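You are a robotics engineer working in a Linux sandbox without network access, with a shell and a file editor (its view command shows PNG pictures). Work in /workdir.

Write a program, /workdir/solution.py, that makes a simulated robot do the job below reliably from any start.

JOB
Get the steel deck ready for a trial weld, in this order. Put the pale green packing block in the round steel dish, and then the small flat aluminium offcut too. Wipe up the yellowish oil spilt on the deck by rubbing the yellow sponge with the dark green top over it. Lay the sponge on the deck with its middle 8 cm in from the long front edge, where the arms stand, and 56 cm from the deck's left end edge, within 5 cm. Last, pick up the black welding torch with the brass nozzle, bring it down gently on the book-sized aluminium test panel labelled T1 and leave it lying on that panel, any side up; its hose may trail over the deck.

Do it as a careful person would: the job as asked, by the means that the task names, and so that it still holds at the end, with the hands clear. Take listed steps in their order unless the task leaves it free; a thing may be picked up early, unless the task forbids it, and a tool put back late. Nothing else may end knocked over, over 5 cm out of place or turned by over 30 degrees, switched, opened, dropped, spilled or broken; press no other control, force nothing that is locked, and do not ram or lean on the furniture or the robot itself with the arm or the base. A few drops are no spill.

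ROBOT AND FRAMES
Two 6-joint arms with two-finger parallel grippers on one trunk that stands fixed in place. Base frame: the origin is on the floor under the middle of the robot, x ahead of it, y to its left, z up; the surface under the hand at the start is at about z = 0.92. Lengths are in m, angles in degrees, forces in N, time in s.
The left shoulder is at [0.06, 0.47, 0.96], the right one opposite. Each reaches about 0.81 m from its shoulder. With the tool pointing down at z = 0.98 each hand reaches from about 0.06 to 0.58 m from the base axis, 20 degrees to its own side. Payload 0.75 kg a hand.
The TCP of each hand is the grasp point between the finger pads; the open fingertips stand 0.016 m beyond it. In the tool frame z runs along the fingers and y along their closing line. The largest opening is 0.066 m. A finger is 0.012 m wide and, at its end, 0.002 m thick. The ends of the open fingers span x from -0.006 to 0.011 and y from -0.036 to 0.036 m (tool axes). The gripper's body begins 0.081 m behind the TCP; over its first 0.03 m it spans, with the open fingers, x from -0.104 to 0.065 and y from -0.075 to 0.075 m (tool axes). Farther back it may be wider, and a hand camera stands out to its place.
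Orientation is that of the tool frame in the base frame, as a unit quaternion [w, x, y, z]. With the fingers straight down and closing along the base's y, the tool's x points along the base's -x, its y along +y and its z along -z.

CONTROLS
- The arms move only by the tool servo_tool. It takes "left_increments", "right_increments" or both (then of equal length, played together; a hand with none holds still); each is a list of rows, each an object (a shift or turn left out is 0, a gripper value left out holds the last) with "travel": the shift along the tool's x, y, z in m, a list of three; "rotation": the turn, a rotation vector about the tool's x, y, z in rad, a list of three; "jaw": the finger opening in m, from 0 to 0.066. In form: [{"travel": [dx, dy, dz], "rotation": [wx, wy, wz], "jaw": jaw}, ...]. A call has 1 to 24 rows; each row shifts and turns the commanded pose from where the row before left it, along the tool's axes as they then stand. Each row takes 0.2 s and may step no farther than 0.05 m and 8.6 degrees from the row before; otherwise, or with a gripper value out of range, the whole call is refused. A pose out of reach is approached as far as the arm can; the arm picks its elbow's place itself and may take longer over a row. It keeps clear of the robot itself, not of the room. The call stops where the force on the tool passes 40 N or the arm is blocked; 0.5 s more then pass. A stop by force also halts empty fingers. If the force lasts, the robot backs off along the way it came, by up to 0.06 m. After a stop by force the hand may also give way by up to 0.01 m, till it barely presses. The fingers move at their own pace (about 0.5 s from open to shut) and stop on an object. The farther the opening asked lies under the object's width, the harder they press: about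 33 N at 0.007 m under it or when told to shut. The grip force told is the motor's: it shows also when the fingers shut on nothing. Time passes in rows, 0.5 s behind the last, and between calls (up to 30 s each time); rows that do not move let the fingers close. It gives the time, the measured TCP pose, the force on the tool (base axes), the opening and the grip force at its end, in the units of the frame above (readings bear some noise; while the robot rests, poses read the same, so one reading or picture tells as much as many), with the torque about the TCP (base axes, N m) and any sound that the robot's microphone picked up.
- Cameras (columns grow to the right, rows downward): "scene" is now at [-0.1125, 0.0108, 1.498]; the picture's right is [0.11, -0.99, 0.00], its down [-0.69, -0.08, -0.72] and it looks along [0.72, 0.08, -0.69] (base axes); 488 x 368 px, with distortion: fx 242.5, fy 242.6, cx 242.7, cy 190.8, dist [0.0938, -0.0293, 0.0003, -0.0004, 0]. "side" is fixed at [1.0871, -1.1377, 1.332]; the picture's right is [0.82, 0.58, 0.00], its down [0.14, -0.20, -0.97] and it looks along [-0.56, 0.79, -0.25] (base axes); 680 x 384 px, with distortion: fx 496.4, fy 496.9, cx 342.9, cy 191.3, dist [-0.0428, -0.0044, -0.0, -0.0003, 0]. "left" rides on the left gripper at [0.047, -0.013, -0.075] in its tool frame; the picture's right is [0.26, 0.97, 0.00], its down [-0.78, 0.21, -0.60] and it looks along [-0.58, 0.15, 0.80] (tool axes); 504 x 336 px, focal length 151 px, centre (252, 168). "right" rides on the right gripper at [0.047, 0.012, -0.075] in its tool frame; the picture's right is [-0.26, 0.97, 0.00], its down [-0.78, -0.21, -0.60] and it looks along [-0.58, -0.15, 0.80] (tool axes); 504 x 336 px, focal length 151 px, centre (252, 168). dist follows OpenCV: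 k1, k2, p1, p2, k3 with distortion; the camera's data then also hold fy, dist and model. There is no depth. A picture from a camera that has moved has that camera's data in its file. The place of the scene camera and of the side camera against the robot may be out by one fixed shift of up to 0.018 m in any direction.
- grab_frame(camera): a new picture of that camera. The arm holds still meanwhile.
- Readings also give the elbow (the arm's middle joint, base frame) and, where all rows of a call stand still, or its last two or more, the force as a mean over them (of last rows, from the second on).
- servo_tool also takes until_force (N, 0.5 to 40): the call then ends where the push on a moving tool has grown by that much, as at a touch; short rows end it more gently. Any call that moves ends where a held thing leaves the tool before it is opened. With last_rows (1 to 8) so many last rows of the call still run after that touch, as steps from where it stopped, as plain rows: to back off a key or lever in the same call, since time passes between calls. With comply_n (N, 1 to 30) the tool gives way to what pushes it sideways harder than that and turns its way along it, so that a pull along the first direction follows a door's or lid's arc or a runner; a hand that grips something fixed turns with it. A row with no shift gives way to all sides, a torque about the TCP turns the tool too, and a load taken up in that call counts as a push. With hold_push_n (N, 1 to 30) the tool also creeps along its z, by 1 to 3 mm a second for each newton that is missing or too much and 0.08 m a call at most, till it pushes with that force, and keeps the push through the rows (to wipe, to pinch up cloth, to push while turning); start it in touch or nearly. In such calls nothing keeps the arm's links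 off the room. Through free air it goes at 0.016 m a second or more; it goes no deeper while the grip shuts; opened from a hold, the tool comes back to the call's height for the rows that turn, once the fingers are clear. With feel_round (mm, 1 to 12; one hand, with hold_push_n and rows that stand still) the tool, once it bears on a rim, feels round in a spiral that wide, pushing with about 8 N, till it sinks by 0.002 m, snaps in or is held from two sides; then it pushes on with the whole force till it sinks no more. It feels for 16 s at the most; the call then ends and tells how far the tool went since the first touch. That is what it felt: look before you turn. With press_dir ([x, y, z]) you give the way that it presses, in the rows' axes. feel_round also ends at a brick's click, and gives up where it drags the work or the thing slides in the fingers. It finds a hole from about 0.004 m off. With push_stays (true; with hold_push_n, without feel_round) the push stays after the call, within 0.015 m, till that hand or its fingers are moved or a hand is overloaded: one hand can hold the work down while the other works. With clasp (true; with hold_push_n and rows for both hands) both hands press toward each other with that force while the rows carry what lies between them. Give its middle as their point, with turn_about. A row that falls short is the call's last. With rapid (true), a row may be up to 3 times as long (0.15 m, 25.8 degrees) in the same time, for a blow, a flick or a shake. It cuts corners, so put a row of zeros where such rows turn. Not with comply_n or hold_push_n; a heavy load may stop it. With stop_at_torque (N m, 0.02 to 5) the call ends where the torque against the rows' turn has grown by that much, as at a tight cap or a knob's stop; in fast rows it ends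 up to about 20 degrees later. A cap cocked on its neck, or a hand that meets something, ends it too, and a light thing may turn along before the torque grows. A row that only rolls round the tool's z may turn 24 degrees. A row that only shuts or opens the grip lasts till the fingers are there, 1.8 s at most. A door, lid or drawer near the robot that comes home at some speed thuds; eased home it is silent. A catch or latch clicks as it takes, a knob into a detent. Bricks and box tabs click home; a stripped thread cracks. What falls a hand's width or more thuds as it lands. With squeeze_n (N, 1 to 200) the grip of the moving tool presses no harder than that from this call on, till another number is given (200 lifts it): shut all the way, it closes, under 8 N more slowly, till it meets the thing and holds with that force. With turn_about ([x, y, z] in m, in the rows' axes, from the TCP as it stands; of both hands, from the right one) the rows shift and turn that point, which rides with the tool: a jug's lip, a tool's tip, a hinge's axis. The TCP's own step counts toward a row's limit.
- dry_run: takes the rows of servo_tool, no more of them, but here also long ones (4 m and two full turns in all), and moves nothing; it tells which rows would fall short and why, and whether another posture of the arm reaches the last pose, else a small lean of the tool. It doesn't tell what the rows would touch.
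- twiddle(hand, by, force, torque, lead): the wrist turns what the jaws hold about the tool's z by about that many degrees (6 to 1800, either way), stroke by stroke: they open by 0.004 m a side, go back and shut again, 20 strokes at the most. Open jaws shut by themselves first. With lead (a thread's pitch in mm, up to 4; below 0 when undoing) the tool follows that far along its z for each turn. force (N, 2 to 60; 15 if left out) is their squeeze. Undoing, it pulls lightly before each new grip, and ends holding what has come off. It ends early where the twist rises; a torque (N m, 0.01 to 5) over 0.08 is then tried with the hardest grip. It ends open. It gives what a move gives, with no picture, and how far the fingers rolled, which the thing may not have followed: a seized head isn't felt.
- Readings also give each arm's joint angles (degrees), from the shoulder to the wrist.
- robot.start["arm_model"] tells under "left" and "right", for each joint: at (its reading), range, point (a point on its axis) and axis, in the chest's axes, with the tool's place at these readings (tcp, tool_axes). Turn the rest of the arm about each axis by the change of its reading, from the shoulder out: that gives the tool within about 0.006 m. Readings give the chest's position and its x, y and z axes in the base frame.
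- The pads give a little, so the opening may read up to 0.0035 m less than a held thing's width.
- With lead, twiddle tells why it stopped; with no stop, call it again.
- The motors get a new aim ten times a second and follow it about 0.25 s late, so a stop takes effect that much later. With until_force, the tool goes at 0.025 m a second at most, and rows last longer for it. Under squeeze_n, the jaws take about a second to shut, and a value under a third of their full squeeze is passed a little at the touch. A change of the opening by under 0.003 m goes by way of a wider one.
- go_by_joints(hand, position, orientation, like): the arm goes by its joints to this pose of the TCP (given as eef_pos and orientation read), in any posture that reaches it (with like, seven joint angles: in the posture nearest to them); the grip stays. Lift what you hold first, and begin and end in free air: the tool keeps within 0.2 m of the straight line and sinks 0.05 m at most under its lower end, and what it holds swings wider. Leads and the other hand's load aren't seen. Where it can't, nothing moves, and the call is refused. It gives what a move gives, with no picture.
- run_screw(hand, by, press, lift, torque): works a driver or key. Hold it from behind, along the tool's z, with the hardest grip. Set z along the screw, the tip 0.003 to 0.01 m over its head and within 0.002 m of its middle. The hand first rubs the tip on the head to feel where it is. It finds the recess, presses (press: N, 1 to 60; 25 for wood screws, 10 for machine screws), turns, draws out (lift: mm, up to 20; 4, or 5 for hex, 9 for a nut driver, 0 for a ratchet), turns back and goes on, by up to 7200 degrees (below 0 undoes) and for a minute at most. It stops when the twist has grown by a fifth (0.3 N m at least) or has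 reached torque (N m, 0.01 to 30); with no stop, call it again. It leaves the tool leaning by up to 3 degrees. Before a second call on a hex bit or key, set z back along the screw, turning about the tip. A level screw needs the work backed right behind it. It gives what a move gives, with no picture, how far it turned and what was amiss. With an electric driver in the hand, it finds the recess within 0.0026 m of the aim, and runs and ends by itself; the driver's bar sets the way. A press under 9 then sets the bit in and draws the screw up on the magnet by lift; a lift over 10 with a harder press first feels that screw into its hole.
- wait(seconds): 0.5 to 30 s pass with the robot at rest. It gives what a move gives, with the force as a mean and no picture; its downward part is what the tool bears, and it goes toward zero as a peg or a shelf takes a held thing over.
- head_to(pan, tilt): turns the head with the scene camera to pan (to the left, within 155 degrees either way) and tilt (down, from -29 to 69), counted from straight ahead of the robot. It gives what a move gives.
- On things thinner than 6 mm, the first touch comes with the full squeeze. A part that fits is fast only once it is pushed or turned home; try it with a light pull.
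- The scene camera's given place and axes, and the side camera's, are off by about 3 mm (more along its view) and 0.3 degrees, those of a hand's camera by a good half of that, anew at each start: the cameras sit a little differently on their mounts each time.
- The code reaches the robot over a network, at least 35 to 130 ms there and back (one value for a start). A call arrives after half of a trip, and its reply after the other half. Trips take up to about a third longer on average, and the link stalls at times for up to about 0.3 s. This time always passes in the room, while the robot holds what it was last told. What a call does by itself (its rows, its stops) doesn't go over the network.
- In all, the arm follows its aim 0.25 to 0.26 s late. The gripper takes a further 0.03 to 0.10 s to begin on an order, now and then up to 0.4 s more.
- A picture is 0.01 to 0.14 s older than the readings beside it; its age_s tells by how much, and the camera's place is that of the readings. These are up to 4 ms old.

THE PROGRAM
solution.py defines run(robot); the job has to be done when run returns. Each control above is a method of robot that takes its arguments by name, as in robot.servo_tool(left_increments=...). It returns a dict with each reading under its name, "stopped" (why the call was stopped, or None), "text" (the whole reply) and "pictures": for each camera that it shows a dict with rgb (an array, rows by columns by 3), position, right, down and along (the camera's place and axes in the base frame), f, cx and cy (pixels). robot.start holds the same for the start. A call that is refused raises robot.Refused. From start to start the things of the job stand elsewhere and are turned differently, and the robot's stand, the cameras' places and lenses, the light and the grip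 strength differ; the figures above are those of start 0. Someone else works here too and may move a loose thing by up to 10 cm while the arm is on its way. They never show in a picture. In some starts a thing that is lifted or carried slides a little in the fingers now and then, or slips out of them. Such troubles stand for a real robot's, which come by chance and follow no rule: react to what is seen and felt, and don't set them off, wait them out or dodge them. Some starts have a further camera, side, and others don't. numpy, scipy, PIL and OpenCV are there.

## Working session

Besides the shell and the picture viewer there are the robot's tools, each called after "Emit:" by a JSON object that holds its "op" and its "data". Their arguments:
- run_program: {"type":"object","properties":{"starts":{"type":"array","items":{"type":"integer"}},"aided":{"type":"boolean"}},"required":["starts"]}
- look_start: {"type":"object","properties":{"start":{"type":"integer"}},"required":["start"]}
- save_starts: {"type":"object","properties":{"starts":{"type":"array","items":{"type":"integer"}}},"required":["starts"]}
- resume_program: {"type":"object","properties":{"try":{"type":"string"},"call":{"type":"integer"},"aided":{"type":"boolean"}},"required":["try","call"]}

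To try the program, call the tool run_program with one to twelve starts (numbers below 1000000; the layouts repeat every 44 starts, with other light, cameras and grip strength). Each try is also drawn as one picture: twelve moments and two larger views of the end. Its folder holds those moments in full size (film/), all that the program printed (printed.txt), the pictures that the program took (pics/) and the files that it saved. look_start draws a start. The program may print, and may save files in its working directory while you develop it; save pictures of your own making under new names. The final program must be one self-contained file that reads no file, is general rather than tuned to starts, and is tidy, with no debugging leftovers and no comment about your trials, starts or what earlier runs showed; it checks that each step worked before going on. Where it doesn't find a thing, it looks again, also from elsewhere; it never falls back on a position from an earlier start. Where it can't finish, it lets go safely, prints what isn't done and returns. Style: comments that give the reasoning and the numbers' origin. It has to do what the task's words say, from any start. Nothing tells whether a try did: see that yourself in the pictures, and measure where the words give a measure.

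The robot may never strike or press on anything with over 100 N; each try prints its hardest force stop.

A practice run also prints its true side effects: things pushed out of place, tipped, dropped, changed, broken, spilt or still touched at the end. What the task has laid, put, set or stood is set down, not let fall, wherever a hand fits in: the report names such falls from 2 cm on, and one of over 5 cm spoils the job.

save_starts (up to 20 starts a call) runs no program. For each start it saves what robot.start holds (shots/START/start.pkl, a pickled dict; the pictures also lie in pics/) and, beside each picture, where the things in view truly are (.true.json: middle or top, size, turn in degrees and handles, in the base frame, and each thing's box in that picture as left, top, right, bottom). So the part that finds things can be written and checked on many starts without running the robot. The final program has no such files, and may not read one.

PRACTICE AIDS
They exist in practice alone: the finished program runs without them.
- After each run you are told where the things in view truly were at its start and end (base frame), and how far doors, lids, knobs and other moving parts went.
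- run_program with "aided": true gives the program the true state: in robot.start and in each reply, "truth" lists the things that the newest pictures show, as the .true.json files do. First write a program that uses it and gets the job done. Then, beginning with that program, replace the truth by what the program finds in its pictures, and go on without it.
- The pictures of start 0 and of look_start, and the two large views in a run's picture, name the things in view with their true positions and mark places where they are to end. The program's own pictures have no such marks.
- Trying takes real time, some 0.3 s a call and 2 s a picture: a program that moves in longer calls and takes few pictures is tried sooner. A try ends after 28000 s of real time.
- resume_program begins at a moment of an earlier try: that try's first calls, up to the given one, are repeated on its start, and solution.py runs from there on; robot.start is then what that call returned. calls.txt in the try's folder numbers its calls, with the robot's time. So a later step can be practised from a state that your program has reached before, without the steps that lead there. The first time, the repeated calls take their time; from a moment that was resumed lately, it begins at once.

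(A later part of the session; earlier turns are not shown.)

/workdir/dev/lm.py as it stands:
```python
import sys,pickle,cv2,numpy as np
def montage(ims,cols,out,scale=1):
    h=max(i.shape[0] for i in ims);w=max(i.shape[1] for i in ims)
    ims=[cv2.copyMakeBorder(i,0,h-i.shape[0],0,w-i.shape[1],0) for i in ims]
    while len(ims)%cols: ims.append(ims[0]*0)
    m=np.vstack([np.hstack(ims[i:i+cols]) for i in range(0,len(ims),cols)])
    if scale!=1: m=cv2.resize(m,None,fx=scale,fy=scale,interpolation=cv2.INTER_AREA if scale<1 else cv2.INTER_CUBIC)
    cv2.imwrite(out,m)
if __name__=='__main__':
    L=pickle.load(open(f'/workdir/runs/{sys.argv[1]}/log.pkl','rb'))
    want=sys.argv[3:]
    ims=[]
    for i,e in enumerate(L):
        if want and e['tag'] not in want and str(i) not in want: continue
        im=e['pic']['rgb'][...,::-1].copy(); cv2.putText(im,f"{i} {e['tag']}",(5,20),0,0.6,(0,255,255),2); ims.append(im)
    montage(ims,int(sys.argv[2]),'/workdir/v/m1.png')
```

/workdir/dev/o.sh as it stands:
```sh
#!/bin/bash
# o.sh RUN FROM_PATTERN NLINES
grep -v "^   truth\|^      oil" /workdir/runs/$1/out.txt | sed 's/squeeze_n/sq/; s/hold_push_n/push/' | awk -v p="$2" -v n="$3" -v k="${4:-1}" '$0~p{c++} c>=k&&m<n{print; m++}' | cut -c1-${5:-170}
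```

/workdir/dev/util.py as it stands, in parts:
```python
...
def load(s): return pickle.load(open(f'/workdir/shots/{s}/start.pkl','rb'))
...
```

Emit:
{"op": "run_program", "data": {"starts": [44,46,47,48,52,54,60,61,67,71,74,87], "aided": true}}

```text
start 44: the program ran to its end; ended at 376 s after 306 calls; force stops 0; side effects: none; picture: runs/014_start44/film.png
truly, at the start (base frame, m): packing block middle [0.378, -0.175, 0.95], turned -104.0 degrees; steel parts dish middle [0.343, 0.229, 0.941], turned 168.0 degrees; aluminium offcut middle [0.351, -0.282, 0.945], turned -104.0 degrees; sponge middle [0.558, 0.105, 0.936]; steel deck top [0.57, -0.15, 0.92], turned -90.0 degrees; welding torch middle [0.641, -0.292, 0.938], turned -90.0 degrees; aluminium test panel middle [0.383, -0.238, 0.931], turned -104.0 degrees; gas nozzle middle [0.54, -0.202, 0.93], turned -90.0 degrees; pliers middle [0.342, 0.449, 0.928], turned -90.0 degrees
truly, at the end (base frame, m): packing block middle [0.352, 0.242, 0.942], turned -38.0 degrees; steel parts dish middle [0.342, 0.229, 0.941], turned 168.0 degrees; aluminium offcut middle [0.324, 0.2, 0.937], turned -37.0 degrees; sponge middle [0.298, 0.035, 0.936]; steel deck top [0.57, -0.15, 0.92], turned -90.0 degrees; welding torch middle [0.376, -0.277, 0.955], turned -132.0 degrees; aluminium test panel middle [0.382, -0.238, 0.931], turned -104.0 degrees; pliers middle [0.342, 0.449, 0.928], turned -90.0 degrees; torch trigger middle [0.385, -0.299, 0.956], slid to -0.0 (shut 0.0, open 0.005); torch hose middle [0.456, -0.617, 0.94]; gas nozzle middle [0.365, -0.142, 0.954], turned -133.0 degrees
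truly, parts that move: torch trigger slides from 0 (shut) to 5 (open) mm: -0 at the start, -0 to -0 on the way, -0 at the end; spray bottle trigger turns from 0 (shut) to 20 (open) degrees: -0 at the start, -0 to -0 on the way, -0 at the end
All done.

start 46: the program ran to its end; ended at 614 s after 422 calls; force stops 0; side effects: sponge was laid on the spill, not wiped over it; picture: runs/014_start46/film.png
truly, at the start (base frame, m): packing block middle [0.47, -0.479, 0.95], turned 91.0 degrees; steel parts dish middle [0.355, 0.084, 0.941], turned -162.0 degrees; aluminium offcut middle [0.468, -0.369, 0.945], turned 91.0 degrees; sponge middle [0.59, -0.011, 0.936]; steel deck top [0.62, -0.3, 0.92], turned -90.0 degrees; welding torch middle [0.691, -0.442, 0.938], turned -90.0 degrees; aluminium test panel middle [0.449, -0.419, 0.931], turned 91.0 degrees; pliers middle [0.392, 0.299, 0.928], turned -90.0 degrees
truly, at the end (base frame, m): packing block middle [0.344, 0.066, 0.942], turned -61.0 degrees; steel parts dish middle [0.355, 0.084, 0.941], turned -162.0 degrees; aluminium offcut middle [0.388, 0.093, 0.937], turned 120.0 degrees; sponge middle [0.59, -0.011, 0.936]; steel deck top [0.62, -0.3, 0.92], turned -90.0 degrees; welding torch middle [0.691, -0.442, 0.938], turned -90.0 degrees; aluminium test panel middle [0.449, -0.419, 0.931], turned 91.0 degrees; scouring pad middle [0.71, 0.19, 0.925], turned -78.0 degrees; pliers middle [0.392, 0.299, 0.928], turned -90.0 degrees; spray bottle middle [0.9, 0.12, 1.055], turned 70.0 degrees; spray bottle trigger middle [0.887, 0.086, 1.145], turned to -0.0 degrees (shut 0.0, open 20.0); gas nozzle middle [0.59, -0.352, 0.93], turned -90.0 degrees
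truly, parts that move: torch trigger slides from 0 (shut) to 5 (open) mm: -0 at the start, -0 to -0 on the way, -0 at the end; spray bottle trigger turns from 0 (shut) to 20 (open) degrees: -0 at the start, -0 to -0 on the way, -0 at the end
Trying again: the right hand lost its grip
Trying again: the sponge has moved
Trying again: the sponge doesn't stay in one place
Trying again: the sponge has moved
Trying again: the sponge isn't where it was
Trying again: the sponge has moved
Trying again: the sponge has moved
Trying again: the sponge has moved
Trying again: the sponge has moved
Trying again: the sponge has moved
Trying again: the sponge has moved
Not done: wipe up the oil and lay the sponge down
Not done: lay the torch on the panel

start 47: the program ran to its end; ended at 496 s after 354 calls; force stops 0; side effects: sponge was laid on the spill, not wiped over it; picture: runs/014_start47/film.png
truly, at the start (base frame, m): packing block middle [0.325, -0.389, 0.95], turned 20.0 degrees; steel parts dish middle [0.385, 0.108, 0.941], turned -166.0 degrees; aluminium offcut middle [0.429, -0.352, 0.945], turned 20.0 degrees; sponge middle [0.636, -0.002, 0.936]; steel deck top [0.62, -0.3, 0.92], turned -90.0 degrees; welding torch middle [0.691, -0.442, 0.938], turned -90.0 degrees; aluminium test panel middle [0.375, -0.35, 0.931], turned 20.0 degrees; pliers middle [0.392, 0.299, 0.928], turned -90.0 degrees; gas nozzle middle [0.591, -0.351, 0.93], turned -90.0 degrees
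truly, at the end (base frame, m): packing block middle [0.392, 0.124, 0.942], turned 136.0 degrees; steel parts dish middle [0.384, 0.109, 0.941], turned -167.0 degrees; aluminium offcut middle [0.362, 0.091, 0.937], turned 136.0 degrees; sponge middle [0.652, -0.012, 0.953]; steel deck top [0.62, -0.3, 0.92], turned -90.0 degrees; welding torch middle [0.691, -0.442, 0.938], turned -90.0 degrees; aluminium test panel middle [0.376, -0.352, 0.931], turned 19.0 degrees; gas nozzle middle [0.591, -0.351, 0.93], turned -90.0 degrees; pliers middle [0.392, 0.299, 0.928], turned -90.0 degrees; scouring pad middle [0.71, 0.19, 0.925], turned -78.0 degrees; torch trigger middle [0.713, -0.452, 0.939], slid to -0.0 (shut 0.0, open 0.005); spray bottle trigger middle [0.887, 0.086, 1.145], turned to -0.0 degrees (shut 0.0, open 20.0)
truly, parts that move: torch trigger slides from 0 (shut) to 5 (open) mm: -0 at the start, -0 to -0 on the way, -0 at the end; spray bottle trigger turns from 0 (shut) to 20 (open) degrees: -0 at the start, -0 to -0 on the way, -0 at the end
Trying again: the right hand lost its grip
Trying again: the right hand lost its grip
Trying again: the block has moved
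Trying again: the left hand lost its grip
Trying again: the sponge is out of reach
Trying again: the sponge isn't where it was
Trying again: the sponge isn't where it was
Trying again: the sponge isn't where it was
Trying again: the sponge is out of reach
Trying again: the sponge is out of reach
Trying again: the sponge is out of reach
Trying again: the sponge is out of reach
Trying again: the sponge is out of reach
Trying again: the sponge is out of reach
Not done: wipe up the oil and lay the sponge down
Not done: lay the torch on the panel

start 48: the program ran to its end; ended at 459 s after 369 calls; force stops 0; side effects: none; picture: runs/014_start48/film.png
truly, at the start (base frame, m): packing block middle [0.354, -0.273, 0.95], turned -103.0 degrees; steel parts dish middle [0.307, 0.084, 0.941], turned 159.0 degrees; aluminium offcut middle [0.329, -0.38, 0.945], turned -103.0 degrees; sponge middle [0.475, 0.109, 0.936]; steel deck top [0.57, -0.3, 0.92], turned -90.0 degrees; welding torch middle [0.641, -0.442, 0.938], turned -90.0 degrees; aluminium test panel middle [0.36, -0.336, 0.931], turned -103.0 degrees; pliers middle [0.342, 0.299, 0.928], turned -90.0 degrees; gas nozzle middle [0.541, -0.351, 0.93], turned -90.0 degrees; orange air valve lever middle [0.665, 0.797, 1.111], turned to 0.0 degrees (shut 0.0, open 90.0); scouring pad middle [0.66, 0.19, 0.925], turned -78.0 degrees; torch trigger middle [0.663, -0.452, 0.939], slid to -0.0 (shut 0.0, open 0.005)
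truly, at the end (base frame, m): packing block middle [0.32, 0.076, 0.942], turned -117.0 degrees; steel parts dish middle [0.306, 0.082, 0.941], turned 162.0 degrees; aluminium offcut middle [0.277, 0.096, 0.937], turned -116.0 degrees; sponge middle [0.304, -0.1, 0.952]; steel deck top [0.57, -0.3, 0.92], turned -90.0 degrees; welding torch middle [0.348, -0.399, 0.955], turned -126.0 degrees; aluminium test panel middle [0.36, -0.333, 0.931], turned -103.0 degrees; torch trigger middle [0.359, -0.42, 0.956], slid to -0.0 (shut 0.0, open 0.005); pliers middle [0.342, 0.299, 0.928], turned -90.0 degrees; gas nozzle middle [0.321, -0.266, 0.954], turned -126.0 degrees; torch hose middle [0.465, -0.753, 0.94]
truly, parts that move: orange air valve lever turns from 0 (shut) to 90 (open) degrees: 0 at the start, 0 to 0 on the way, 0 at the end; torch trigger slides from 0 (shut) to 5 (open) mm: -0 at the start, -0 to -0 on the way, -0 at the end; spray bottle trigger turns from 0 (shut) to 20 (open) degrees: -0 at the start, -0 to -0 on the way, -0 at the end
Trying again: the offcut has moved
Trying again: the sponge isn't where it was
Trying again: the right hand lost its grip
All done.

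start 52: the program ran to its end; ended at 703 s after 572 calls; force stops 0; side effects: test panel was pushed out of place; test panel is still touched; picture: runs/014_start52/film.png
truly, at the start (base frame, m): packing block middle [0.314, -0.224, 0.95], turned 97.0 degrees; steel parts dish middle [0.297, 0.3, 0.941], turned -84.0 degrees; aluminium offcut middle [0.301, -0.115, 0.945], turned 97.0 degrees; sponge middle [0.532, 0.336, 0.936]; steel deck top [0.57, -0.05, 0.92], turned -90.0 degrees; welding torch middle [0.641, -0.192, 0.938], turned -90.0 degrees; aluminium test panel middle [0.287, -0.167, 0.931], turned 97.0 degrees; gas nozzle middle [0.541, -0.101, 0.93], turned -90.0 degrees; pliers middle [0.342, 0.549, 0.928], turned -90.0 degrees; torch trigger middle [0.663, -0.202, 0.939], slid to -0.0 (shut 0.0, open 0.005)
truly, at the end (base frame, m): packing block middle [0.287, 0.282, 0.942], turned 143.0 degrees; steel parts dish middle [0.297, 0.3, 0.941], turned -84.0 degrees; aluminium offcut middle [0.314, 0.316, 0.937], turned 143.0 degrees; sponge middle [0.306, 0.147, 0.936]; steel deck top [0.57, -0.05, 0.92], turned -90.0 degrees; welding torch middle [0.1, -0.195, 0.895], turned -81.0 degrees; aluminium test panel middle [0.114, -0.208, 0.843], turned 102.0 degrees; torch trigger middle [0.122, -0.201, 0.902], slid to -0.0 (shut 0.0, open 0.005); pliers middle [0.342, 0.549, 0.928], turned -90.0 degrees; gas nozzle middle [-0.009, -0.124, 0.858], turned -81.0 degrees; torch hose middle [0.489, -0.48, 0.939]; scouring pad middle [0.66, 0.44, 0.925], turned -78.0 degrees
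truly, parts that move: torch trigger slides from 0 (shut) to 5 (open) mm: -0 at the start, -0 to -0 on the way, -0 at the end; spray bottle trigger turns from 0 (shut) to 20 (open) degrees: -0 at the start, -0 to -0 on the way, -0 at the end
Trying again: the block has moved
Trying again: the fingers didn't get down round the torch
Trying again: the fingers didn't get down round the torch
Not done: lay the torch on the panel

start 54: the program ran to its end; ended at 456 s after 358 calls; force stops 2, the hardest at 40 N; side effects: none; picture: runs/014_start54/film.png
truly, at the start (base frame, m): packing block middle [0.369, -0.35, 0.95], turned -120.0 degrees; steel parts dish middle [0.309, 0.139, 0.941], turned 78.0 degrees; aluminium offcut middle [0.314, -0.445, 0.945], turned -120.0 degrees; sponge middle [0.517, 0.07, 0.936]; steel deck top [0.57, -0.25, 0.92], turned -90.0 degrees; welding torch middle [0.641, -0.392, 0.938], turned -90.0 degrees; aluminium test panel middle [0.356, -0.412, 0.931], turned -120.0 degrees; pliers middle [0.342, 0.349, 0.928], turned -90.0 degrees; gas nozzle middle [0.54, -0.302, 0.93], turned -90.0 degrees
truly, at the end (base frame, m): packing block middle [0.288, 0.128, 0.942], turned -60.0 degrees; steel parts dish middle [0.309, 0.139, 0.941], turned 78.0 degrees; aluminium offcut middle [0.343, 0.146, 0.937], turned -60.0 degrees; sponge middle [0.318, -0.039, 0.936]; steel deck top [0.57, -0.25, 0.92], turned -90.0 degrees; welding torch middle [0.333, -0.465, 0.955], turned -141.0 degrees; aluminium test panel middle [0.341, -0.446, 0.931], turned -121.0 degrees; torch trigger middle [0.338, -0.489, 0.956], slid to -0.0 (shut 0.0, open 0.005); gas nozzle middle [0.341, -0.33, 0.953], turned -141.0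 degrees; pliers middle [0.342, 0.349, 0.928], turned -90.0 degrees; torch hose middle [0.435, -0.751, 0.94]
truly, parts that move: torch trigger slides from 0 (shut) to 5 (open) mm: -0 at the start, -0 to -0 on the way, -0 at the end; spray bottle trigger turns from 0 (shut) to 20 (open) degrees: -0 at the start, -0 to -0 on the way, -0 at the end
All done.

start 60: the program ran to its end; ended at 330 s after 252 calls; force stops 0; side effects: sponge was laid on the spill, not wiped over it; picture: runs/014_start60/film.png
truly, at the start (base frame, m): packing block middle [0.428, -0.189, 0.95], turned 77.0 degrees; steel parts dish middle [0.431, 0.262, 0.941], turned -106.0 degrees; aluminium offcut middle [0.453, -0.082, 0.945], turned 77.0 degrees; sponge middle [0.636, 0.214, 0.936]; steel deck top [0.62, -0.1, 0.92], turned -90.0 degrees; welding torch middle [0.691, -0.242, 0.938], turned -90.0 degrees; aluminium test panel middle [0.422, -0.126, 0.931], turned 77.0 degrees; gas nozzle middle [0.591, -0.151, 0.93], turned -90.0 degrees
truly, at the end (base frame, m): packing block middle [0.388, -0.065, 0.928], turned 69.0 degrees; steel parts dish middle [0.431, 0.262, 0.941], turned -106.0 degrees; aluminium offcut middle [0.49, -0.1, 0.945], turned 70.0 degrees; sponge middle [0.636, 0.214, 0.936]; steel deck top [0.62, -0.1, 0.92], turned -90.0 degrees; welding torch middle [0.691, -0.242, 0.938], turned -90.0 degrees; aluminium test panel middle [0.459, -0.143, 0.931], turned 68.0 degrees; gas nozzle middle [0.591, -0.151, 0.93], turned -90.0 degrees
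truly, parts that move: torch trigger slides from 0 (shut) to 5 (open) mm: -0 at the start, -0 to -0 on the way, -0 at the end
Trying again: the right hand lost its grip
Trying again: the right hand lost its grip
Trying again: the left hand lost its grip
Trying again: the left hand lost its grip
Trying again: the fingers missed the block
Trying again: the fingers missed the block
Trying again: the fingers missed the block
Trying again: the fingers missed the block
Trying again: the fingers missed the block
Not done: put the block in the dish
Not done: put the offcut in the dish
Not done: wipe up the oil and lay the sponge down
Not done: lay the torch on the panel

start 61: the program ran to its end; ended at 415 s after 321 calls; force stops 0; side effects: none; picture: runs/014_start61/film.png
truly, at the start (base frame, m): packing block middle [0.403, -0.366, 0.95], turned 87.0 degrees; steel parts dish middle [0.313, 0.092, 0.941], turned 170.0 degrees; aluminium offcut middle [0.408, -0.256, 0.945], turned 87.0 degrees; sponge middle [0.526, 0.141, 0.936]; steel deck top [0.57, -0.3, 0.92], turned -90.0 degrees; welding torch middle [0.641, -0.442, 0.938], turned -90.0 degrees; aluminium test panel middle [0.386, -0.305, 0.931], turned 87.0 degrees; pliers middle [0.342, 0.299, 0.928], turned -90.0 degrees; gas nozzle middle [0.541, -0.351, 0.93], turned -90.0 degrees; torch trigger middle [0.663, -0.452, 0.939], slid to -0.0 (shut 0.0, open 0.005); orange air valve lever middle [0.665, 0.797, 1.111], turned to 0.0 degrees (shut 0.0, open 90.0); scouring pad middle [0.66, 0.19, 0.925], turned -78.0 degrees
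truly, at the end (base frame, m): packing block middle [0.322, 0.088, 0.942], turned 45.0 degrees; steel parts dish middle [0.307, 0.098, 0.941], turned 156.0 degrees; aluminium offcut middle [0.295, 0.122, 0.937], turned 44.0 degrees; sponge middle [0.301, -0.127, 0.936]; steel deck top [0.57, -0.3, 0.92], turned -90.0 degrees; welding torch middle [0.369, -0.374, 0.955], turned -115.0 degrees; aluminium test panel middle [0.376, -0.316, 0.931], turned 86.0 degrees; torch trigger middle [0.384, -0.393, 0.956], slid to -0.0 (shut 0.0, open 0.005); pliers middle [0.342, 0.299, 0.928], turned -90.0 degrees; gas nozzle middle [0.318, -0.249, 0.953], turned -115.0 degrees; torch hose middle [0.523, -0.731, 0.94]
truly, parts that move: torch trigger slides from 0 (shut) to 5 (open) mm: -0 at the start, -0 to -0 on the way, -0 at the end; orange air valve lever turns from 0 (shut) to 90 (open) degrees: 0 at the start, 0 to 0 on the way, 0 at the end; spray bottle trigger turns from 0 (shut) to 20 (open) degrees: -0 at the start, -0 to -0 on the way, -0 at the end
Trying again: the sponge isn't where it was
All done.

start 67: the program ran to its end; ended at 607 s after 531 calls; force stops 0; side effects: test panel was pushed out of place; torch is still touched; picture: runs/014_start67/film.png
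truly, at the start (base frame, m): packing block middle [0.306, -0.363, 0.95], turned -57.0 degrees; steel parts dish middle [0.291, 0.164, 0.941], turned 179.0 degrees; aluminium offcut middle [0.366, -0.455, 0.945], turned -57.0 degrees; sponge middle [0.511, 0.116, 0.936]; steel deck top [0.57, -0.25, 0.92], turned -90.0 degrees; welding torch middle [0.641, -0.392, 0.938], turned -90.0 degrees; aluminium test panel middle [0.356, -0.402, 0.931], turned -57.0 degrees; gas nozzle middle [0.54, -0.302, 0.93], turned -90.0 degrees; pliers middle [0.342, 0.349, 0.928], turned -90.0 degrees; torch trigger middle [0.662, -0.403, 0.939], slid to -0.0 (shut 0.0, open 0.005)
truly, at the end (base frame, m): packing block middle [0.274, 0.15, 0.942], turned 119.0 degrees; steel parts dish middle [0.291, 0.164, 0.941], turned 179.0 degrees; aluminium offcut middle [0.309, 0.172, 0.937], turned 120.0 degrees; sponge middle [0.287, -0.048, 0.952]; steel deck top [0.57, -0.25, 0.92], turned -90.0 degrees; welding torch middle [0.26, -0.505, 0.948], turned -78.0 degrees; aluminium test panel middle [0.266, -0.509, 0.931], turned 5.0 degrees; torch trigger middle [0.283, -0.512, 0.952], slid to -0.0 (shut 0.0, open 0.005); pliers middle [0.342, 0.349, 0.928], turned -90.0 degrees; gas nozzle middle [0.147, -0.431, 0.935], turned -79.0 degrees; torch hose middle [0.628, -0.697, 0.939]
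truly, parts that move: torch trigger slides from 0 (shut) to 5 (open) mm: -0 at the start, -0 to 1 on the way, -0 at the end; spray bottle trigger turns from 0 (shut) to 20 (open) degrees: -0 at the start, -0 to -0 on the way, -0 at the end
Trying again: the left hand lost its grip
Trying again: the fingers didn't get down round the torch
Trying again: the fingers didn't get down round the torch
Trying again: the fingers didn't get down round the torch
Trying again: the fingers didn't get down round the torch
Trying again: the fingers didn't get down round the torch
Trying again: the fingers didn't get down round the torch
Not done: lay the torch on the panel

start 71: the program ran to its end; ended at 320 s after 275 calls; force stops 0; side effects: sponge on the floor; sponge was dropped, not set down; picture: runs/014_start71/film.png
truly, at the start (base frame, m): packing block middle [0.296, -0.298, 0.95], turned -76.0 degrees; steel parts dish middle [0.293, 0.068, 0.941], turned -164.0 degrees; aluminium offcut middle [0.323, -0.404, 0.945], turned -76.0 degrees; sponge middle [0.545, -0.017, 0.936]; steel deck top [0.57, -0.3, 0.92], turned -90.0 degrees; welding torch middle [0.641, -0.442, 0.938], turned -90.0 degrees; aluminium test panel middle [0.33, -0.351, 0.931], turned -76.0 degrees; pliers middle [0.342, 0.299, 0.928], turned -90.0 degrees; gas nozzle middle [0.54, -0.352, 0.93], turned -90.0 degrees
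truly, at the end (base frame, m): packing block middle [0.314, 0.065, 0.942], turned -120.0 degrees; steel parts dish middle [0.293, 0.067, 0.941], turned -164.0 degrees; aluminium offcut middle [0.273, 0.082, 0.937], turned -120.0 degrees; sponge middle [0.284, 0.573, 0.016]; steel deck top [0.57, -0.3, 0.92], turned -90.0 degrees; welding torch middle [0.641, -0.442, 0.938], turned -90.0 degrees; aluminium test panel middle [0.33, -0.351, 0.931], turned -76.0 degrees; pliers middle [0.342, 0.299, 0.928], turned -90.0 degrees; gas nozzle middle [0.54, -0.352, 0.93], turned -90.0 degrees; torch trigger middle [0.662, -0.453, 0.939], slid to -0.0 (shut 0.0, open 0.005)
truly, parts that move: torch trigger slides from 0 (shut) to 5 (open) mm: -0 at the start, -0 to -0 on the way, -0 at the end; spray bottle trigger turns from 0 (shut) to 20 (open) degrees: -0 at the start, -0 to -0 on the way, -0 at the end
Trying again: the sponge isn't where it was
Trying again: can't see the sponge
Trying again: can't see the sponge
Trying again: can't see the sponge
Trying again: can't see the sponge
Trying again: can't see the sponge
Trying again: can't see the sponge
Trying again: can't see the sponge
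Trying again: can't see the sponge
Not done: wipe up the oil and lay the sponge down
Not done: lay the torch on the panel

start 74: the program ran to its end; ended at 317 s after 193 calls; force stops 0; side effects: sponge was laid on the spill, not wiped over it; picture: runs/014_start74/film.png
truly, at the start (base frame, m): packing block middle [0.414, -0.48, 0.95], turned 93.0 degrees; steel parts dish middle [0.343, 0.053, 0.941], turned 97.0 degrees; aluminium offcut middle [0.408, -0.37, 0.945], turned 93.0 degrees; sponge middle [0.505, 0.099, 0.936]; steel deck top [0.57, -0.3, 0.92], turned -90.0 degrees; welding torch middle [0.641, -0.442, 0.938], turned -90.0 degrees; aluminium test panel middle [0.391, -0.421, 0.931], turned 93.0 degrees; gas nozzle middle [0.54, -0.352, 0.93], turned -90.0 degrees; pliers middle [0.342, 0.299, 0.928], turned -90.0 degrees; torch trigger middle [0.662, -0.453, 0.939], slid to -0.0 (shut 0.0, open 0.005); scouring pad middle [0.66, 0.19, 0.925], turned -78.0 degrees
truly, at the end (base frame, m): packing block middle [0.362, 0.038, 0.942], turned -121.0 degrees; steel parts dish middle [0.343, 0.052, 0.941], turned 97.0 degrees; aluminium offcut middle [0.333, 0.074, 0.937], turned 59.0 degrees; sponge middle [0.505, 0.099, 0.936]; steel deck top [0.57, -0.3, 0.92], turned -90.0 degrees; welding torch middle [0.641, -0.442, 0.938], turned -90.0 degrees; aluminium test panel middle [0.388, -0.421, 0.931], turned 93.0 degrees; scouring pad middle [0.66, 0.19, 0.925], turned -78.0 degrees; pliers middle [0.342, 0.299, 0.928], turned -90.0 degrees; spray bottle middle [0.85, 0.12, 1.055], turned 70.0 degrees; spray bottle trigger middle [0.837, 0.085, 1.145], turned to -0.0 degrees (shut 0.0, open 20.0); gas nozzle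 middle [0.54, -0.352, 0.93], turned -90.0 degrees; torch trigger middle [0.662, -0.453, 0.939], slid to -0.0 (shut 0.0, open 0.005)
truly, parts that move: torch trigger slides from 0 (shut) to 5 (open) mm: -0 at the start, -0 to -0 on the way, -0 at the end; spray bottle trigger turns from 0 (shut) to 20 (open) degrees: -0 at the start, -0 to -0 on the way, -0 at the end
Trying again: the sponge isn't where it was
Trying again: the sponge isn't where it was
Trying again: the sponge isn't where it was
Trying again: the sponge isn't where it was
Trying again: the sponge isn't where it was
Trying again: the sponge isn't where it was
Trying again: the sponge isn't where it was
Trying again: the sponge isn't where it was
Trying again: the sponge isn't where it was
Trying again: the sponge isn't where it was
Not done: wipe up the oil and lay the sponge down
Not done: lay the torch on the panel

start 87: the program ran to its end; ended at 383 s after 307 calls; force stops 0; side effects: none; picture: runs/014_start87/film.png
truly, at the start (base frame, m): packing block middle [0.274, -0.219, 0.95], turned 1.0 degrees; steel parts dish middle [0.301, 0.119, 0.941], turned -95.0 degrees; aluminium offcut middle [0.384, -0.217, 0.945], turned 1.0 degrees; sponge middle [0.448, 0.173, 0.936]; steel deck top [0.57, -0.25, 0.92], turned -90.0 degrees; welding torch middle [0.641, -0.392, 0.938], turned -90.0 degrees; aluminium test panel middle [0.334, -0.198, 0.931], turned 1.0 degrees; gas nozzle middle [0.541, -0.301, 0.93], turned -90.0 degrees; pliers middle [0.342, 0.349, 0.928], turned -90.0 degrees
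truly, at the end (base frame, m): packing block middle [0.288, 0.107, 0.942], turned 123.0 degrees; steel parts dish middle [0.301, 0.119, 0.941], turned -95.0 degrees; aluminium offcut middle [0.321, 0.13, 0.937], turned 124.0 degrees; sponge middle [0.298, -0.041, 0.936]; steel deck top [0.57, -0.25, 0.92], turned -90.0 degrees; welding torch middle [0.298, -0.244, 0.952], turned -82.0 degrees; aluminium test panel middle [0.333, -0.199, 0.931], turned 1.0 degrees; pliers middle [0.342, 0.349, 0.928], turned -90.0 degrees; torch trigger middle [0.321, -0.252, 0.954], slid to -0.0 (shut 0.0, open 0.005); gas nozzle middle [0.188, -0.166, 0.95], turned -82.0 degrees; torch hose middle [0.639, -0.618, 0.94]
truly, parts that move: torch trigger slides from 0 (shut) to 5 (open) mm: -0 at the start, -0 to -0 on the way, -0 at the end; spray bottle trigger turns from 0 (shut) to 20 (open) degrees: -0 at the start, -0 to -0 on the way, -0 at the end
All done.
```

```bash
cd /workdir && ls runs | tail -13 && for r in 46 74; do echo == $r; dev/o.sh 014_start$r "wipe_and_lay" 48 1 200; done
```

```text
013_start4
014_start44
014_start46
014_start47
014_start48
014_start52
014_start54
014_start60
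014_start61
014_start67
014_start71
014_start74
014_start87
== 46
> wipe_and_lay
> survey corner oil sponge
  #161 229.1 l3  [0.3807, 0.1137, 1.0346] d[-1, -3, -24] t[1.9, 1.8] F[-1, 1, -8] e75 w=0.0317 g=0.1 
  #162 231.7 l10  [0.2713, 0.4677, 1.1414] d[1, -2, -9] t[0.0, 1.3] F[0, -1, -9] e99 w=0.0658 g=0.0 
  #163 232.5 l0 {'position': [0.27, 0.47, 1.15]} [0.2709, 0.4691, 1.1436] d[1, -1, -6] t[0.1, 1.3] F[-2, -2, -10] e98 w=0.0658 g=0.2 
  #165 PIC 21 scene survey:corner
   known panelP(0.456,-0.420,0.920,-90 w150) dishP(0.358,0.088,0.920,0) spongeP(0.604,-0.007,0.920,112 w60) torchP(0.761,-0.469,0.920,-48 w36) nozzleP(0.606,-0.354,0.920,1 w22) blockP(0.349,0.071,0.93
> take sponge .
  #166 240.0 l13  [0.5711, 0.0789, 1.0376] d[1, 3, -12] t[1.3, 0.5] F[-19, 9, -5] e62 w=0.0658 g=0.1 
  #167 241.2 l3  [0.5709, 0.0765, 0.9854] d[0, 1, -5] t[0.3, 0.4] F[4, -2, 6] e69 w=0.0658 g=0.1 
> sight left sponge
  #168 PIC 22 left sight:sponge
      find_sponge 0.66 P(0.603,-0.064,0.920,27 w32) [-10.1  -3.5] 12.5
      find_sponge 0.35 P(0.573,0.037,0.942,-83 w60) [-0.  0.] -0.0
< sight P(0.603,-0.064,0.920,27 w32)
  #169 243.5 l2  [0.5715, 0.0767, 0.9956] d[1, 1, -31] t[1.6, 1.4] F[-6, 2, -7] e65 w=0.0658 g=0.1 
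  #170 244.5 l2  [0.5734, 0.0757, 1.0151] d[3, 0, -37] t[2.0, 1.6] F[-2, 1, -8] e61 w=0.0658 g=0.1 
  #171 247.7 l13  [0.2737, 0.4686, 1.1435] d[4, -1, -6] t[-0.2, 1.1] F[3, -2, -5] e98 w=0.0658 g=0.0 
  #172 248.5 l0 {'position': [0.27, 0.47, 1.15]} [0.2729, 0.47, 1.1441] d[3, 0, -6] t[-0.2, 1.3] F[4, 0, -1] e98 w=0.0658 g=0.1 
  #173 251.7 r13  [0.5547, -0.0926, 1.0382] d[-1, -5, -12] t[-1.1, 1.4] F[-15, -13, -4] e66 w=0.0658 g=0.0 
  #174 252.9 r3  [0.5567, -0.0899, 0.9969] d[1, -3, -3] t[-0.5, 0.4] F[4, 2, 6] e72 w=0.0658 g=0.0 
> sight right sponge
  #175 PIC 23 right sight:sponge
      find_sponge 0.95 P(0.592,-0.023,0.920,110 w60) [-1.3 -3.5] -2.3
      find_sponge 0.73 P(0.591,-0.023,0.942,109 w60) [-0.9 -3.6] 18.8
< sight P(0.592,-0.023,0.920,110 w60)
  #176 254.5 r2  [0.5565, -0.0891, 1.0168] d[1, -2, -23] t[-1.3, 1.7] F[-10, -9, -9] e68 w=0.0658 g=0.0 
  #177 255.3 r1  [0.5576, -0.0884, 1.0359] d[2, -1, -23] t[-1.4, 1.7] F[-9, -9, -8] e64 w=0.0658 g=0.0 
  #178 258.5 r13  [0.275, -0.4691, 1.1442] d[5, 1, -6] t[0.2, 0.8] F[9, 0, 5] e98 w=0.0658 g=0.0 
  #179 259.3 r0 {'position': [0.27, -0.47, 1.15]} [0.2733, -0.47, 1.1444] d[3, 0, -6] t[0.2, 1.0] F[4, 0, -3] e98 w=0.0658 g=0.2 
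  #180 262.6 l13  [0.5577, 0.0626, 1.0392] d[0, 3, -11] t[1.2, 0.7] F[-19, 11, -5] e64 w=0.0658 g=0.1 
  #181 264.0 l4  [0.5577, 0.0611, 0.986] d[0, 1, -4] t[0.5, 0.5] F[4, -2, 6] e71 w=0.0658 g=0.1 
> sight left sponge
  #182 PIC 24 left sight:sponge
      find_sponge 0.95 P(0.586,-0.011,0.920,110 w60) [-1.2 -2.1] 0.3
      find_sponge 0.38 P(0.549,0.020,0.942,-162 w60) [-1.  -3.4] 13.1
< sight P(0.586,-0.011,0.920,110 w60)
> close_in left G(sponge left p55 r5 o-28) -1.224
  #183 265.2 l1  [0.557, 0.0607, 0.9684] d[-2, 4, -10] t[0.7, 0.3] F[-18, 10, -1] e71 w=0.0658 g=0.1 
  #184 266.0 l1  [0.5588, 0.0566, 0.9757] d[-1, 3, -11] t[0.9, 0.4] F[-18, 12, -2] e68 w=0.0658 g=0.0 
  #185 266.8 l1  [0.5588, 0.0565, 0.9769] d[-1, 3, -11] t[1.0, 0.5] F[-18, 11, -1] e68 w=0.0658 g=0.0 
> sight left sponge
  #186 PIC 25 left sight:sponge
      find_sponge 0.64 P(0.612,-0.055,0.920,18 w32) [-9.1 -4.7] 14.1
      find_sponge 0.00 None
< sight P(0.612,-0.055,0.920,18 w32)
<! close_in the sponge has moved
<! take the sponge has moved
== 74
> wipe_and_lay
> survey corner oil sponge
  #85 120.9 r3  [0.3079, 0.0327, 1.031] d[1, 1, -33] t[-2.8, 1.5] F[0, 1, -8] e61 w=0.0316 g=0.1 
  #86 124.2 r13  [0.273, -0.4679, 1.1413] d[3, 2, -9] t[-0.1, 1.1] F[-1, 2, -8] e98 w=0.0656 g=0.1 
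  #87 125.0 r0 {'position': [0.27, -0.47, 1.15]} [0.2718, -0.4695, 1.1436] d[2, 1, -6] t[-0.1, 1.3] F[-2, 3, -8] e98 w=0.0656 g=0.0 
  #89 PIC 12 scene survey:corner
      find_block 0.46 P(0.404,0.051,0.920,51 w40)
      find_block 0.49 P(0.382,0.049,0.942,50 w40)
   known panelP(0.393,-0.429,0.920,-87 w150) dishP(0.343,0.052,0.920,0) spongeP(0.515,0.102,0.920,69 w60) torchP(0.713,-0.468,0.920,-48 w36) nozzleP(0.554,-0.358,0.920,0 w22) blockP(0.364,0.042,0.934,
> take sponge .
  #90 133.8 l15  [0.4838, 0.1739, 1.0421] d[-1, 2, -8] t[0.8, 0.0] F[-18, 5, -5] e62 w=0.066 g=0.0 
  #91 135.2 l4  [0.5344, 0.157, 0.9861] d[-1, 2, -9] t[0.7, 0.1] F[-26, 8, -3] e45 w=0.066 g=0.1 
> sight left sponge
  #92 PIC 13 left sight:sponge
      find_sponge 0.58 P(0.527,0.117,0.920,-19 w60) [-0.4  2. ] 3.7
      find_sponge 0.41 P(0.399,0.083,0.942,40 w32) [7.1 5.5] -0.0
<! take the sponge isn't where it was
<! wipe_and_lay the sponge isn't where it was
> let_go
  #93 136.6 l1 {'sq': 200} [0.5349, 0.1567, 0.9861] d[-1, 2, -9] t[0.7, 0.1] F[-24, 8, -3] e44 w=0.066 g=0.0 
  #94 138.0 l4  [0.5505, 0.1964, 1.0263] d[-2, -1, -8] t[0.6, 0.2] F[-28, 6, -6] e31 w=0.066 g=0.1 
> wipe_and_lay
> survey corner oil sponge
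  #95 141.6 l15  [0.2744, 0.4693, 1.1425] d[4, -1, -7] t[-0.1, 1.6] F[4, -2, -5] e98 w=0.066 g=0.1 
  #96 142.5 l0 {'position': [0.27, 0.47, 1.15]} [0.2734, 0.4699, 1.1433] d[3, 0, -7] t[0.1, 1.6] F[5, 1, -3] e98 w=0.066 g=0.1 
  #98 PIC 14 scene survey:corner
      find_block 0.45 P(0.403,0.052,0.920,53 w40)
      find_block 0.48 P(0.382,0.050,0.942,53 w40)
   known panelP(0.393,-0.429,0.920,-87 w150) dishP(0.343,0.052,0.920,0) spongeP(0.515,0.101,0.920,69 w60) torchP(0.713,-0.470,0.920,-48 w36) nozzleP(0.553,-0.358,0.920,-0 w22) blockP(0.364,0.042,0.934
> take sponge .
  #99 151.4 l15  [0.4853, 0.1757, 1.0421] d[0, 5, -8] t[0.5, -0.1] F[-18, 6, -5] e62 w=0.066 g=0.1 
  #100 152.8 l4  [0.535, 0.1584, 0.9869] d[0, 4, -8] t[0.5, 0.1] F[-25, 8, -4] e46 w=0.066 g=0.1 
> sight left sponge
  #101 PIC 15 left sight:sponge
      find_sponge 0.58 P(0.527,0.118,0.920,-19 w60) [-0.9  1.8] 3.1
      find_sponge 0.38 P(0.414,0.085,0.942,45 w32) [-0.  0.] 0.0
<! take the sponge isn't where it was
<! wipe_and_lay the sponge isn't where it was
> let_go
  #102 154.2 l1 {'sq': 200} [0.5353, 0.1583, 0.9864] d[0, 3, -9] t[0.5, 0.1] F[-22, 8, -2] e46 w=0.066 g=0.0 
  #103 155.8 l5  [0.5526, 0.1963, 1.0254] d[1, -1, -9] t[0.4, 0.1] F[-26, 6, -6] e31 w=0.066 g=0.1 
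> wipe_and_lay
> survey corner oil sponge
  #104 157.1 l3  [0.5024, 0.208, 1.0197] d[2, -2, -23] t[0.2, 1.2] F[23, -6, 1] e61 w=0.066 g=0.1 
  #105 157.9 l1  [0.497, 0.2095, 1.0308] d[2, -2, -26] t[0.2, 1.2] F[6, -3, -6] e61 w=0.066 g=0.1 
  #106 161.5 l15  [0.2753, 0.4696, 1.1432] d[5, 0, -7] t[-0.2, 1.5] F[2, -1, -7] e98 w=0.066 g=0.1 
  #107 162.4 l0 {'position': [0.27, 0.47, 1.15]} [0.2739, 0.4701, 1.1446] d[4, 0, -5] t[0.0, 1.3] F[6, 0, 2] e98 w=0.066 g=0.0 
  #109 PIC 16 scene survey:corner
```

```bash
cd /workdir/dev && cat > mm.py <<'EOF'
import sys,pickle,cv2
from lm import montage
ims=[];C={}
for a in sys.argv[2:]:
    r,i=a.split(':')
    for k in i.split(','):
        if r not in C: C[r]=pickle.load(open(f'/workdir/runs/{r}/log.pkl','rb'))
        e=C[r][int(k)];im=e['pic']['rgb'][...,::-1].copy();cv2.putText(im,f"{r[-6:]} {k} {e['tag']}",(5,20),0,0.6,(0,255,255),2);ims.append(im)
montage(ims,int(sys.argv[1]),'/workdir/v/m1.png')
EOF
cd ..; for r in 47 48 61 71; do echo == $r; dev/o.sh 014_start$r "wipe_and_lay" 400 1 130 | grep -v "^  #[0-9]* [0-9]\|known\|find_block\|> sight\|> survey" | head -34; done
```

```text
== 47
> wipe_and_lay
  #234 PIC 31 scene survey:corner
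> take sponge .
  #237 PIC 32 right sight:sponge
      find_sponge 0.62 P(0.679,0.036,0.920,-37 w32) [ 8.9 -8.8] 9.6
      find_sponge 0.07 P(0.573,-0.140,0.942,148 w60) [-0.5 -1.1] -0.1
< sight P(0.679,0.036,0.920,-37 w32)
<! take the sponge is out of reach
<! wipe_and_lay the sponge is out of reach
> let_go
> wipe_and_lay
  #244 PIC 33 scene survey:corner
> take sponge .
  #247 PIC 34 right sight:sponge
      find_sponge 0.93 P(0.637,-0.007,0.920,53 w60) [ 1.  -2.1] -2.5
      find_sponge 0.00 None
< sight P(0.637,-0.007,0.920,53 w60)
> close_in right G(sponge right p55 r-15 o-28) 0.969
  #251 PIC 35 right sight:sponge
      find_sponge 0.69 P(0.643,0.001,0.920,54 w60) [10.9 -7.8] -3.5
      find_sponge 0.07 P(0.553,-0.152,0.942,-41 w60) [-0.6 -0.8] 0.7
< sight P(0.643,0.001,0.920,54 w60)
  #256 PIC 36 right sight:sponge
      find_sponge 0.72 P(0.638,-0.006,0.920,54 w60) [-10.5   7. ] 4.5
      find_sponge 0.20 P(0.618,-0.065,0.942,150 w60) [0.3 0.6] 0.4
< sight P(0.638,-0.006,0.920,54 w60)
  #261 PIC 37 right sight:sponge
      find_sponge 0.25 P(0.656,0.013,0.920,127 w60) [3.2 8.5] 28.7
      find_sponge 0.00 None
<! close_in the sponge isn't where it was
<! take the sponge isn't where it was
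<! wipe_and_lay the sponge isn't where it was
> let_go
> wipe_and_lay
== 48
> wipe_and_lay
  #106 PIC 16 scene survey:corner
> take sponge .
  #109 PIC 17 left sight:sponge
      find_sponge 0.50 P(0.454,0.095,0.920,105 w60) [6.2 2.5] 0.7
      find_sponge 0.03 P(0.448,0.096,0.942,-165 w32) [  8.6 -15.9] 2.0
<! take the sponge isn't where it was
<! wipe_and_lay the sponge isn't where it was
> let_go
> wipe_and_lay
  #116 PIC 18 scene survey:corner
> take sponge .
  #119 PIC 19 left sight:sponge
      find_sponge 0.60 P(0.444,0.125,0.920,108 w60) [3.7 1.4] 0.6
      find_sponge 0.33 P(0.429,0.122,0.942,107 w60) [ 5.1 -3.2] 14.4
< sight P(0.444,0.125,0.920,108 w60)
  #124 PIC 20 left sight:sponge
      find_sponge 0.92 P(0.476,0.116,0.920,19 w60) [-3.  -4.8] -2.3
      find_sponge 0.70 P(0.477,0.117,0.942,18 w60) [-3.4 -6. ] 17.7
< sight P(0.476,0.116,0.920,19 w60)
  #129 PIC 21 left sight:sponge
      find_sponge 0.97 P(0.473,0.114,0.920,19 w60) [ 2.6 -0.3] -0.5
      find_sponge 0.69 P(0.473,0.114,0.942,19 w60) [ 2.5 -0.6] 21.1
< sight P(0.473,0.114,0.920,19 w60)
> close_in left G(sponge left p20 r-5 o0) 0.335
  #134 PIC 22 left sight:sponge
      find_sponge 0.98 P(0.473,0.113,0.920,19 w60) [-0.2 -0. ] 0.5
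      find_sponge 0.67 P(0.473,0.113,0.942,19 w60) [-0.2 -0.2] 22.2
< sight P(0.473,0.113,0.920,19 w60)
  #139 PIC 23 left sight:sponge
      find_sponge 0.98 P(0.472,0.113,0.920,19 w60) [-0.   0.5] 1.3
      find_sponge 0.57 P(0.441,0.127,0.942,107 w60) [3.  0.1] -3.3
< sight P(0.472,0.113,0.920,19 w60)
  #144 PIC 24 left sight:sponge
== 61
> wipe_and_lay
  #108 PIC 17 scene survey:corner
> take sponge .
  #111 PIC 18 left sight:sponge
      find_sponge 0.91 P(0.531,0.148,0.920,85 w60) [ 1.5 -1. ] -9.2
      find_sponge 0.51 P(0.512,0.187,0.942,-6 w60) [ 2.  -2.3] 1.3
< sight P(0.531,0.148,0.920,85 w60)
> close_in left G(sponge left p50 r0 o0) -1.684
  #116 PIC 19 left sight:sponge
      find_sponge 0.97 P(0.530,0.148,0.920,86 w60) [0.1 0.1] -0.0
      find_sponge 0.53 P(0.552,0.181,0.942,-4 w60) [0.1 1.2] 10.0
< sight P(0.530,0.148,0.920,86 w60)
  #121 PIC 20 left sight:sponge
      find_sponge 0.97 P(0.529,0.147,0.920,85 w60) [0.3 0. ] 1.3
      find_sponge 0.03 P(0.824,0.116,0.942,151 w32) [ 6.1 -1.4] -1.0
< sight P(0.529,0.147,0.920,85 w60)
  #126 PIC 21 left sight:sponge
      find_sponge 0.27 P(0.530,0.121,0.920,2 w32) [-11.9   3.7] 25.5
      find_sponge 0.31 P(0.548,0.184,0.942,161 w60) [0.  0.1] 0.0
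<! close_in the sponge isn't where it was
<! take the sponge isn't where it was
<! wipe_and_lay the sponge isn't where it was
> let_go
> wipe_and_lay
  #133 PIC 22 scene survey:corner
> take sponge .
  #136 PIC 23 left sight:sponge
      find_sponge 0.91 P(0.528,0.147,0.920,87 w60) [ 1.6 -0.8] -9.4
      find_sponge 0.50 P(0.508,0.184,0.942,-5 w60) [ 2.7 -2.8] 2.6
< sight P(0.528,0.147,0.920,87 w60)
> close_in left G(sponge left p50 r0 o0) -1.612
  #141 PIC 24 left sight:sponge
      find_sponge 0.97 P(0.528,0.147,0.920,87 w60) [ 0.1 -0.2] 0.6
      find_sponge 0.00 None
== 71
> wipe_and_lay
  #82 PIC 11 scene survey:corner
> take sponge .
  #85 PIC 12 left sight:sponge
      find_sponge 0.96 P(0.540,-0.021,0.920,-22 w60) [-0.3  0. ] -3.3
      find_sponge 0.52 P(0.516,0.010,0.942,70 w60) [-1.4  2.5] 7.8
< sight P(0.540,-0.021,0.920,-22 w60)
> close_in left G(sponge left p50 r0 o0) -0.403
  #89 PIC 13 left sight:sponge
      find_sponge 0.97 P(0.539,-0.022,0.920,158 w60) [0.2 0.1] -0.1
      find_sponge 0.68 P(0.539,-0.021,0.942,158 w60) [0.2 0. ] 21.7
< sight P(0.539,-0.022,0.920,158 w60)
  #94 PIC 14 left sight:sponge
      find_sponge 0.12 P(0.566,-0.026,0.920,56 w32) [-2.7  1.4] 1.0
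      find_sponge 0.13 P(0.547,-0.012,0.942,162 w32) [-1.2  0.3] -0.1
<! close_in the sponge isn't where it was
<! take the sponge isn't where it was
<! wipe_and_lay the sponge isn't where it was
> let_go
> wipe_and_lay
  #101 PIC 15 scene survey:corner
> take sponge .
  #104 PIC 16 left sight:sponge
      find_sponge 0.97 P(0.539,-0.021,0.920,-23 w60) [-0.4 -0.1] -3.0
      find_sponge 0.51 P(0.516,0.012,0.942,68 w60) [-1.4  2.3] 7.8
< sight P(0.539,-0.021,0.920,-23 w60)
> close_in left G(sponge left p50 r0 o0) -0.444
  #108 PIC 17 left sight:sponge
      find_sponge 0.97 P(0.539,-0.021,0.920,-23 w60) [0.3 0. ] -0.0
      find_sponge 0.67 P(0.539,-0.021,0.942,-23 w60) [ 0.3 -0. ] 21.8
< sight P(0.539,-0.021,0.920,-23 w60)
  #113 PIC 18 left sight:sponge
      find_sponge 0.97 P(0.539,-0.022,0.920,157 w60) [-0.1  0.1] 1.5
      find_sponge 0.27 P(0.524,-0.029,0.942,-88 w32) [-2.  -0.1] 0.6
```

```bash
cd /workdir/dev && python3 mm.py 3 014_start46:22,23,24,25 014_start74:12,13
```

```text
(no output)
```

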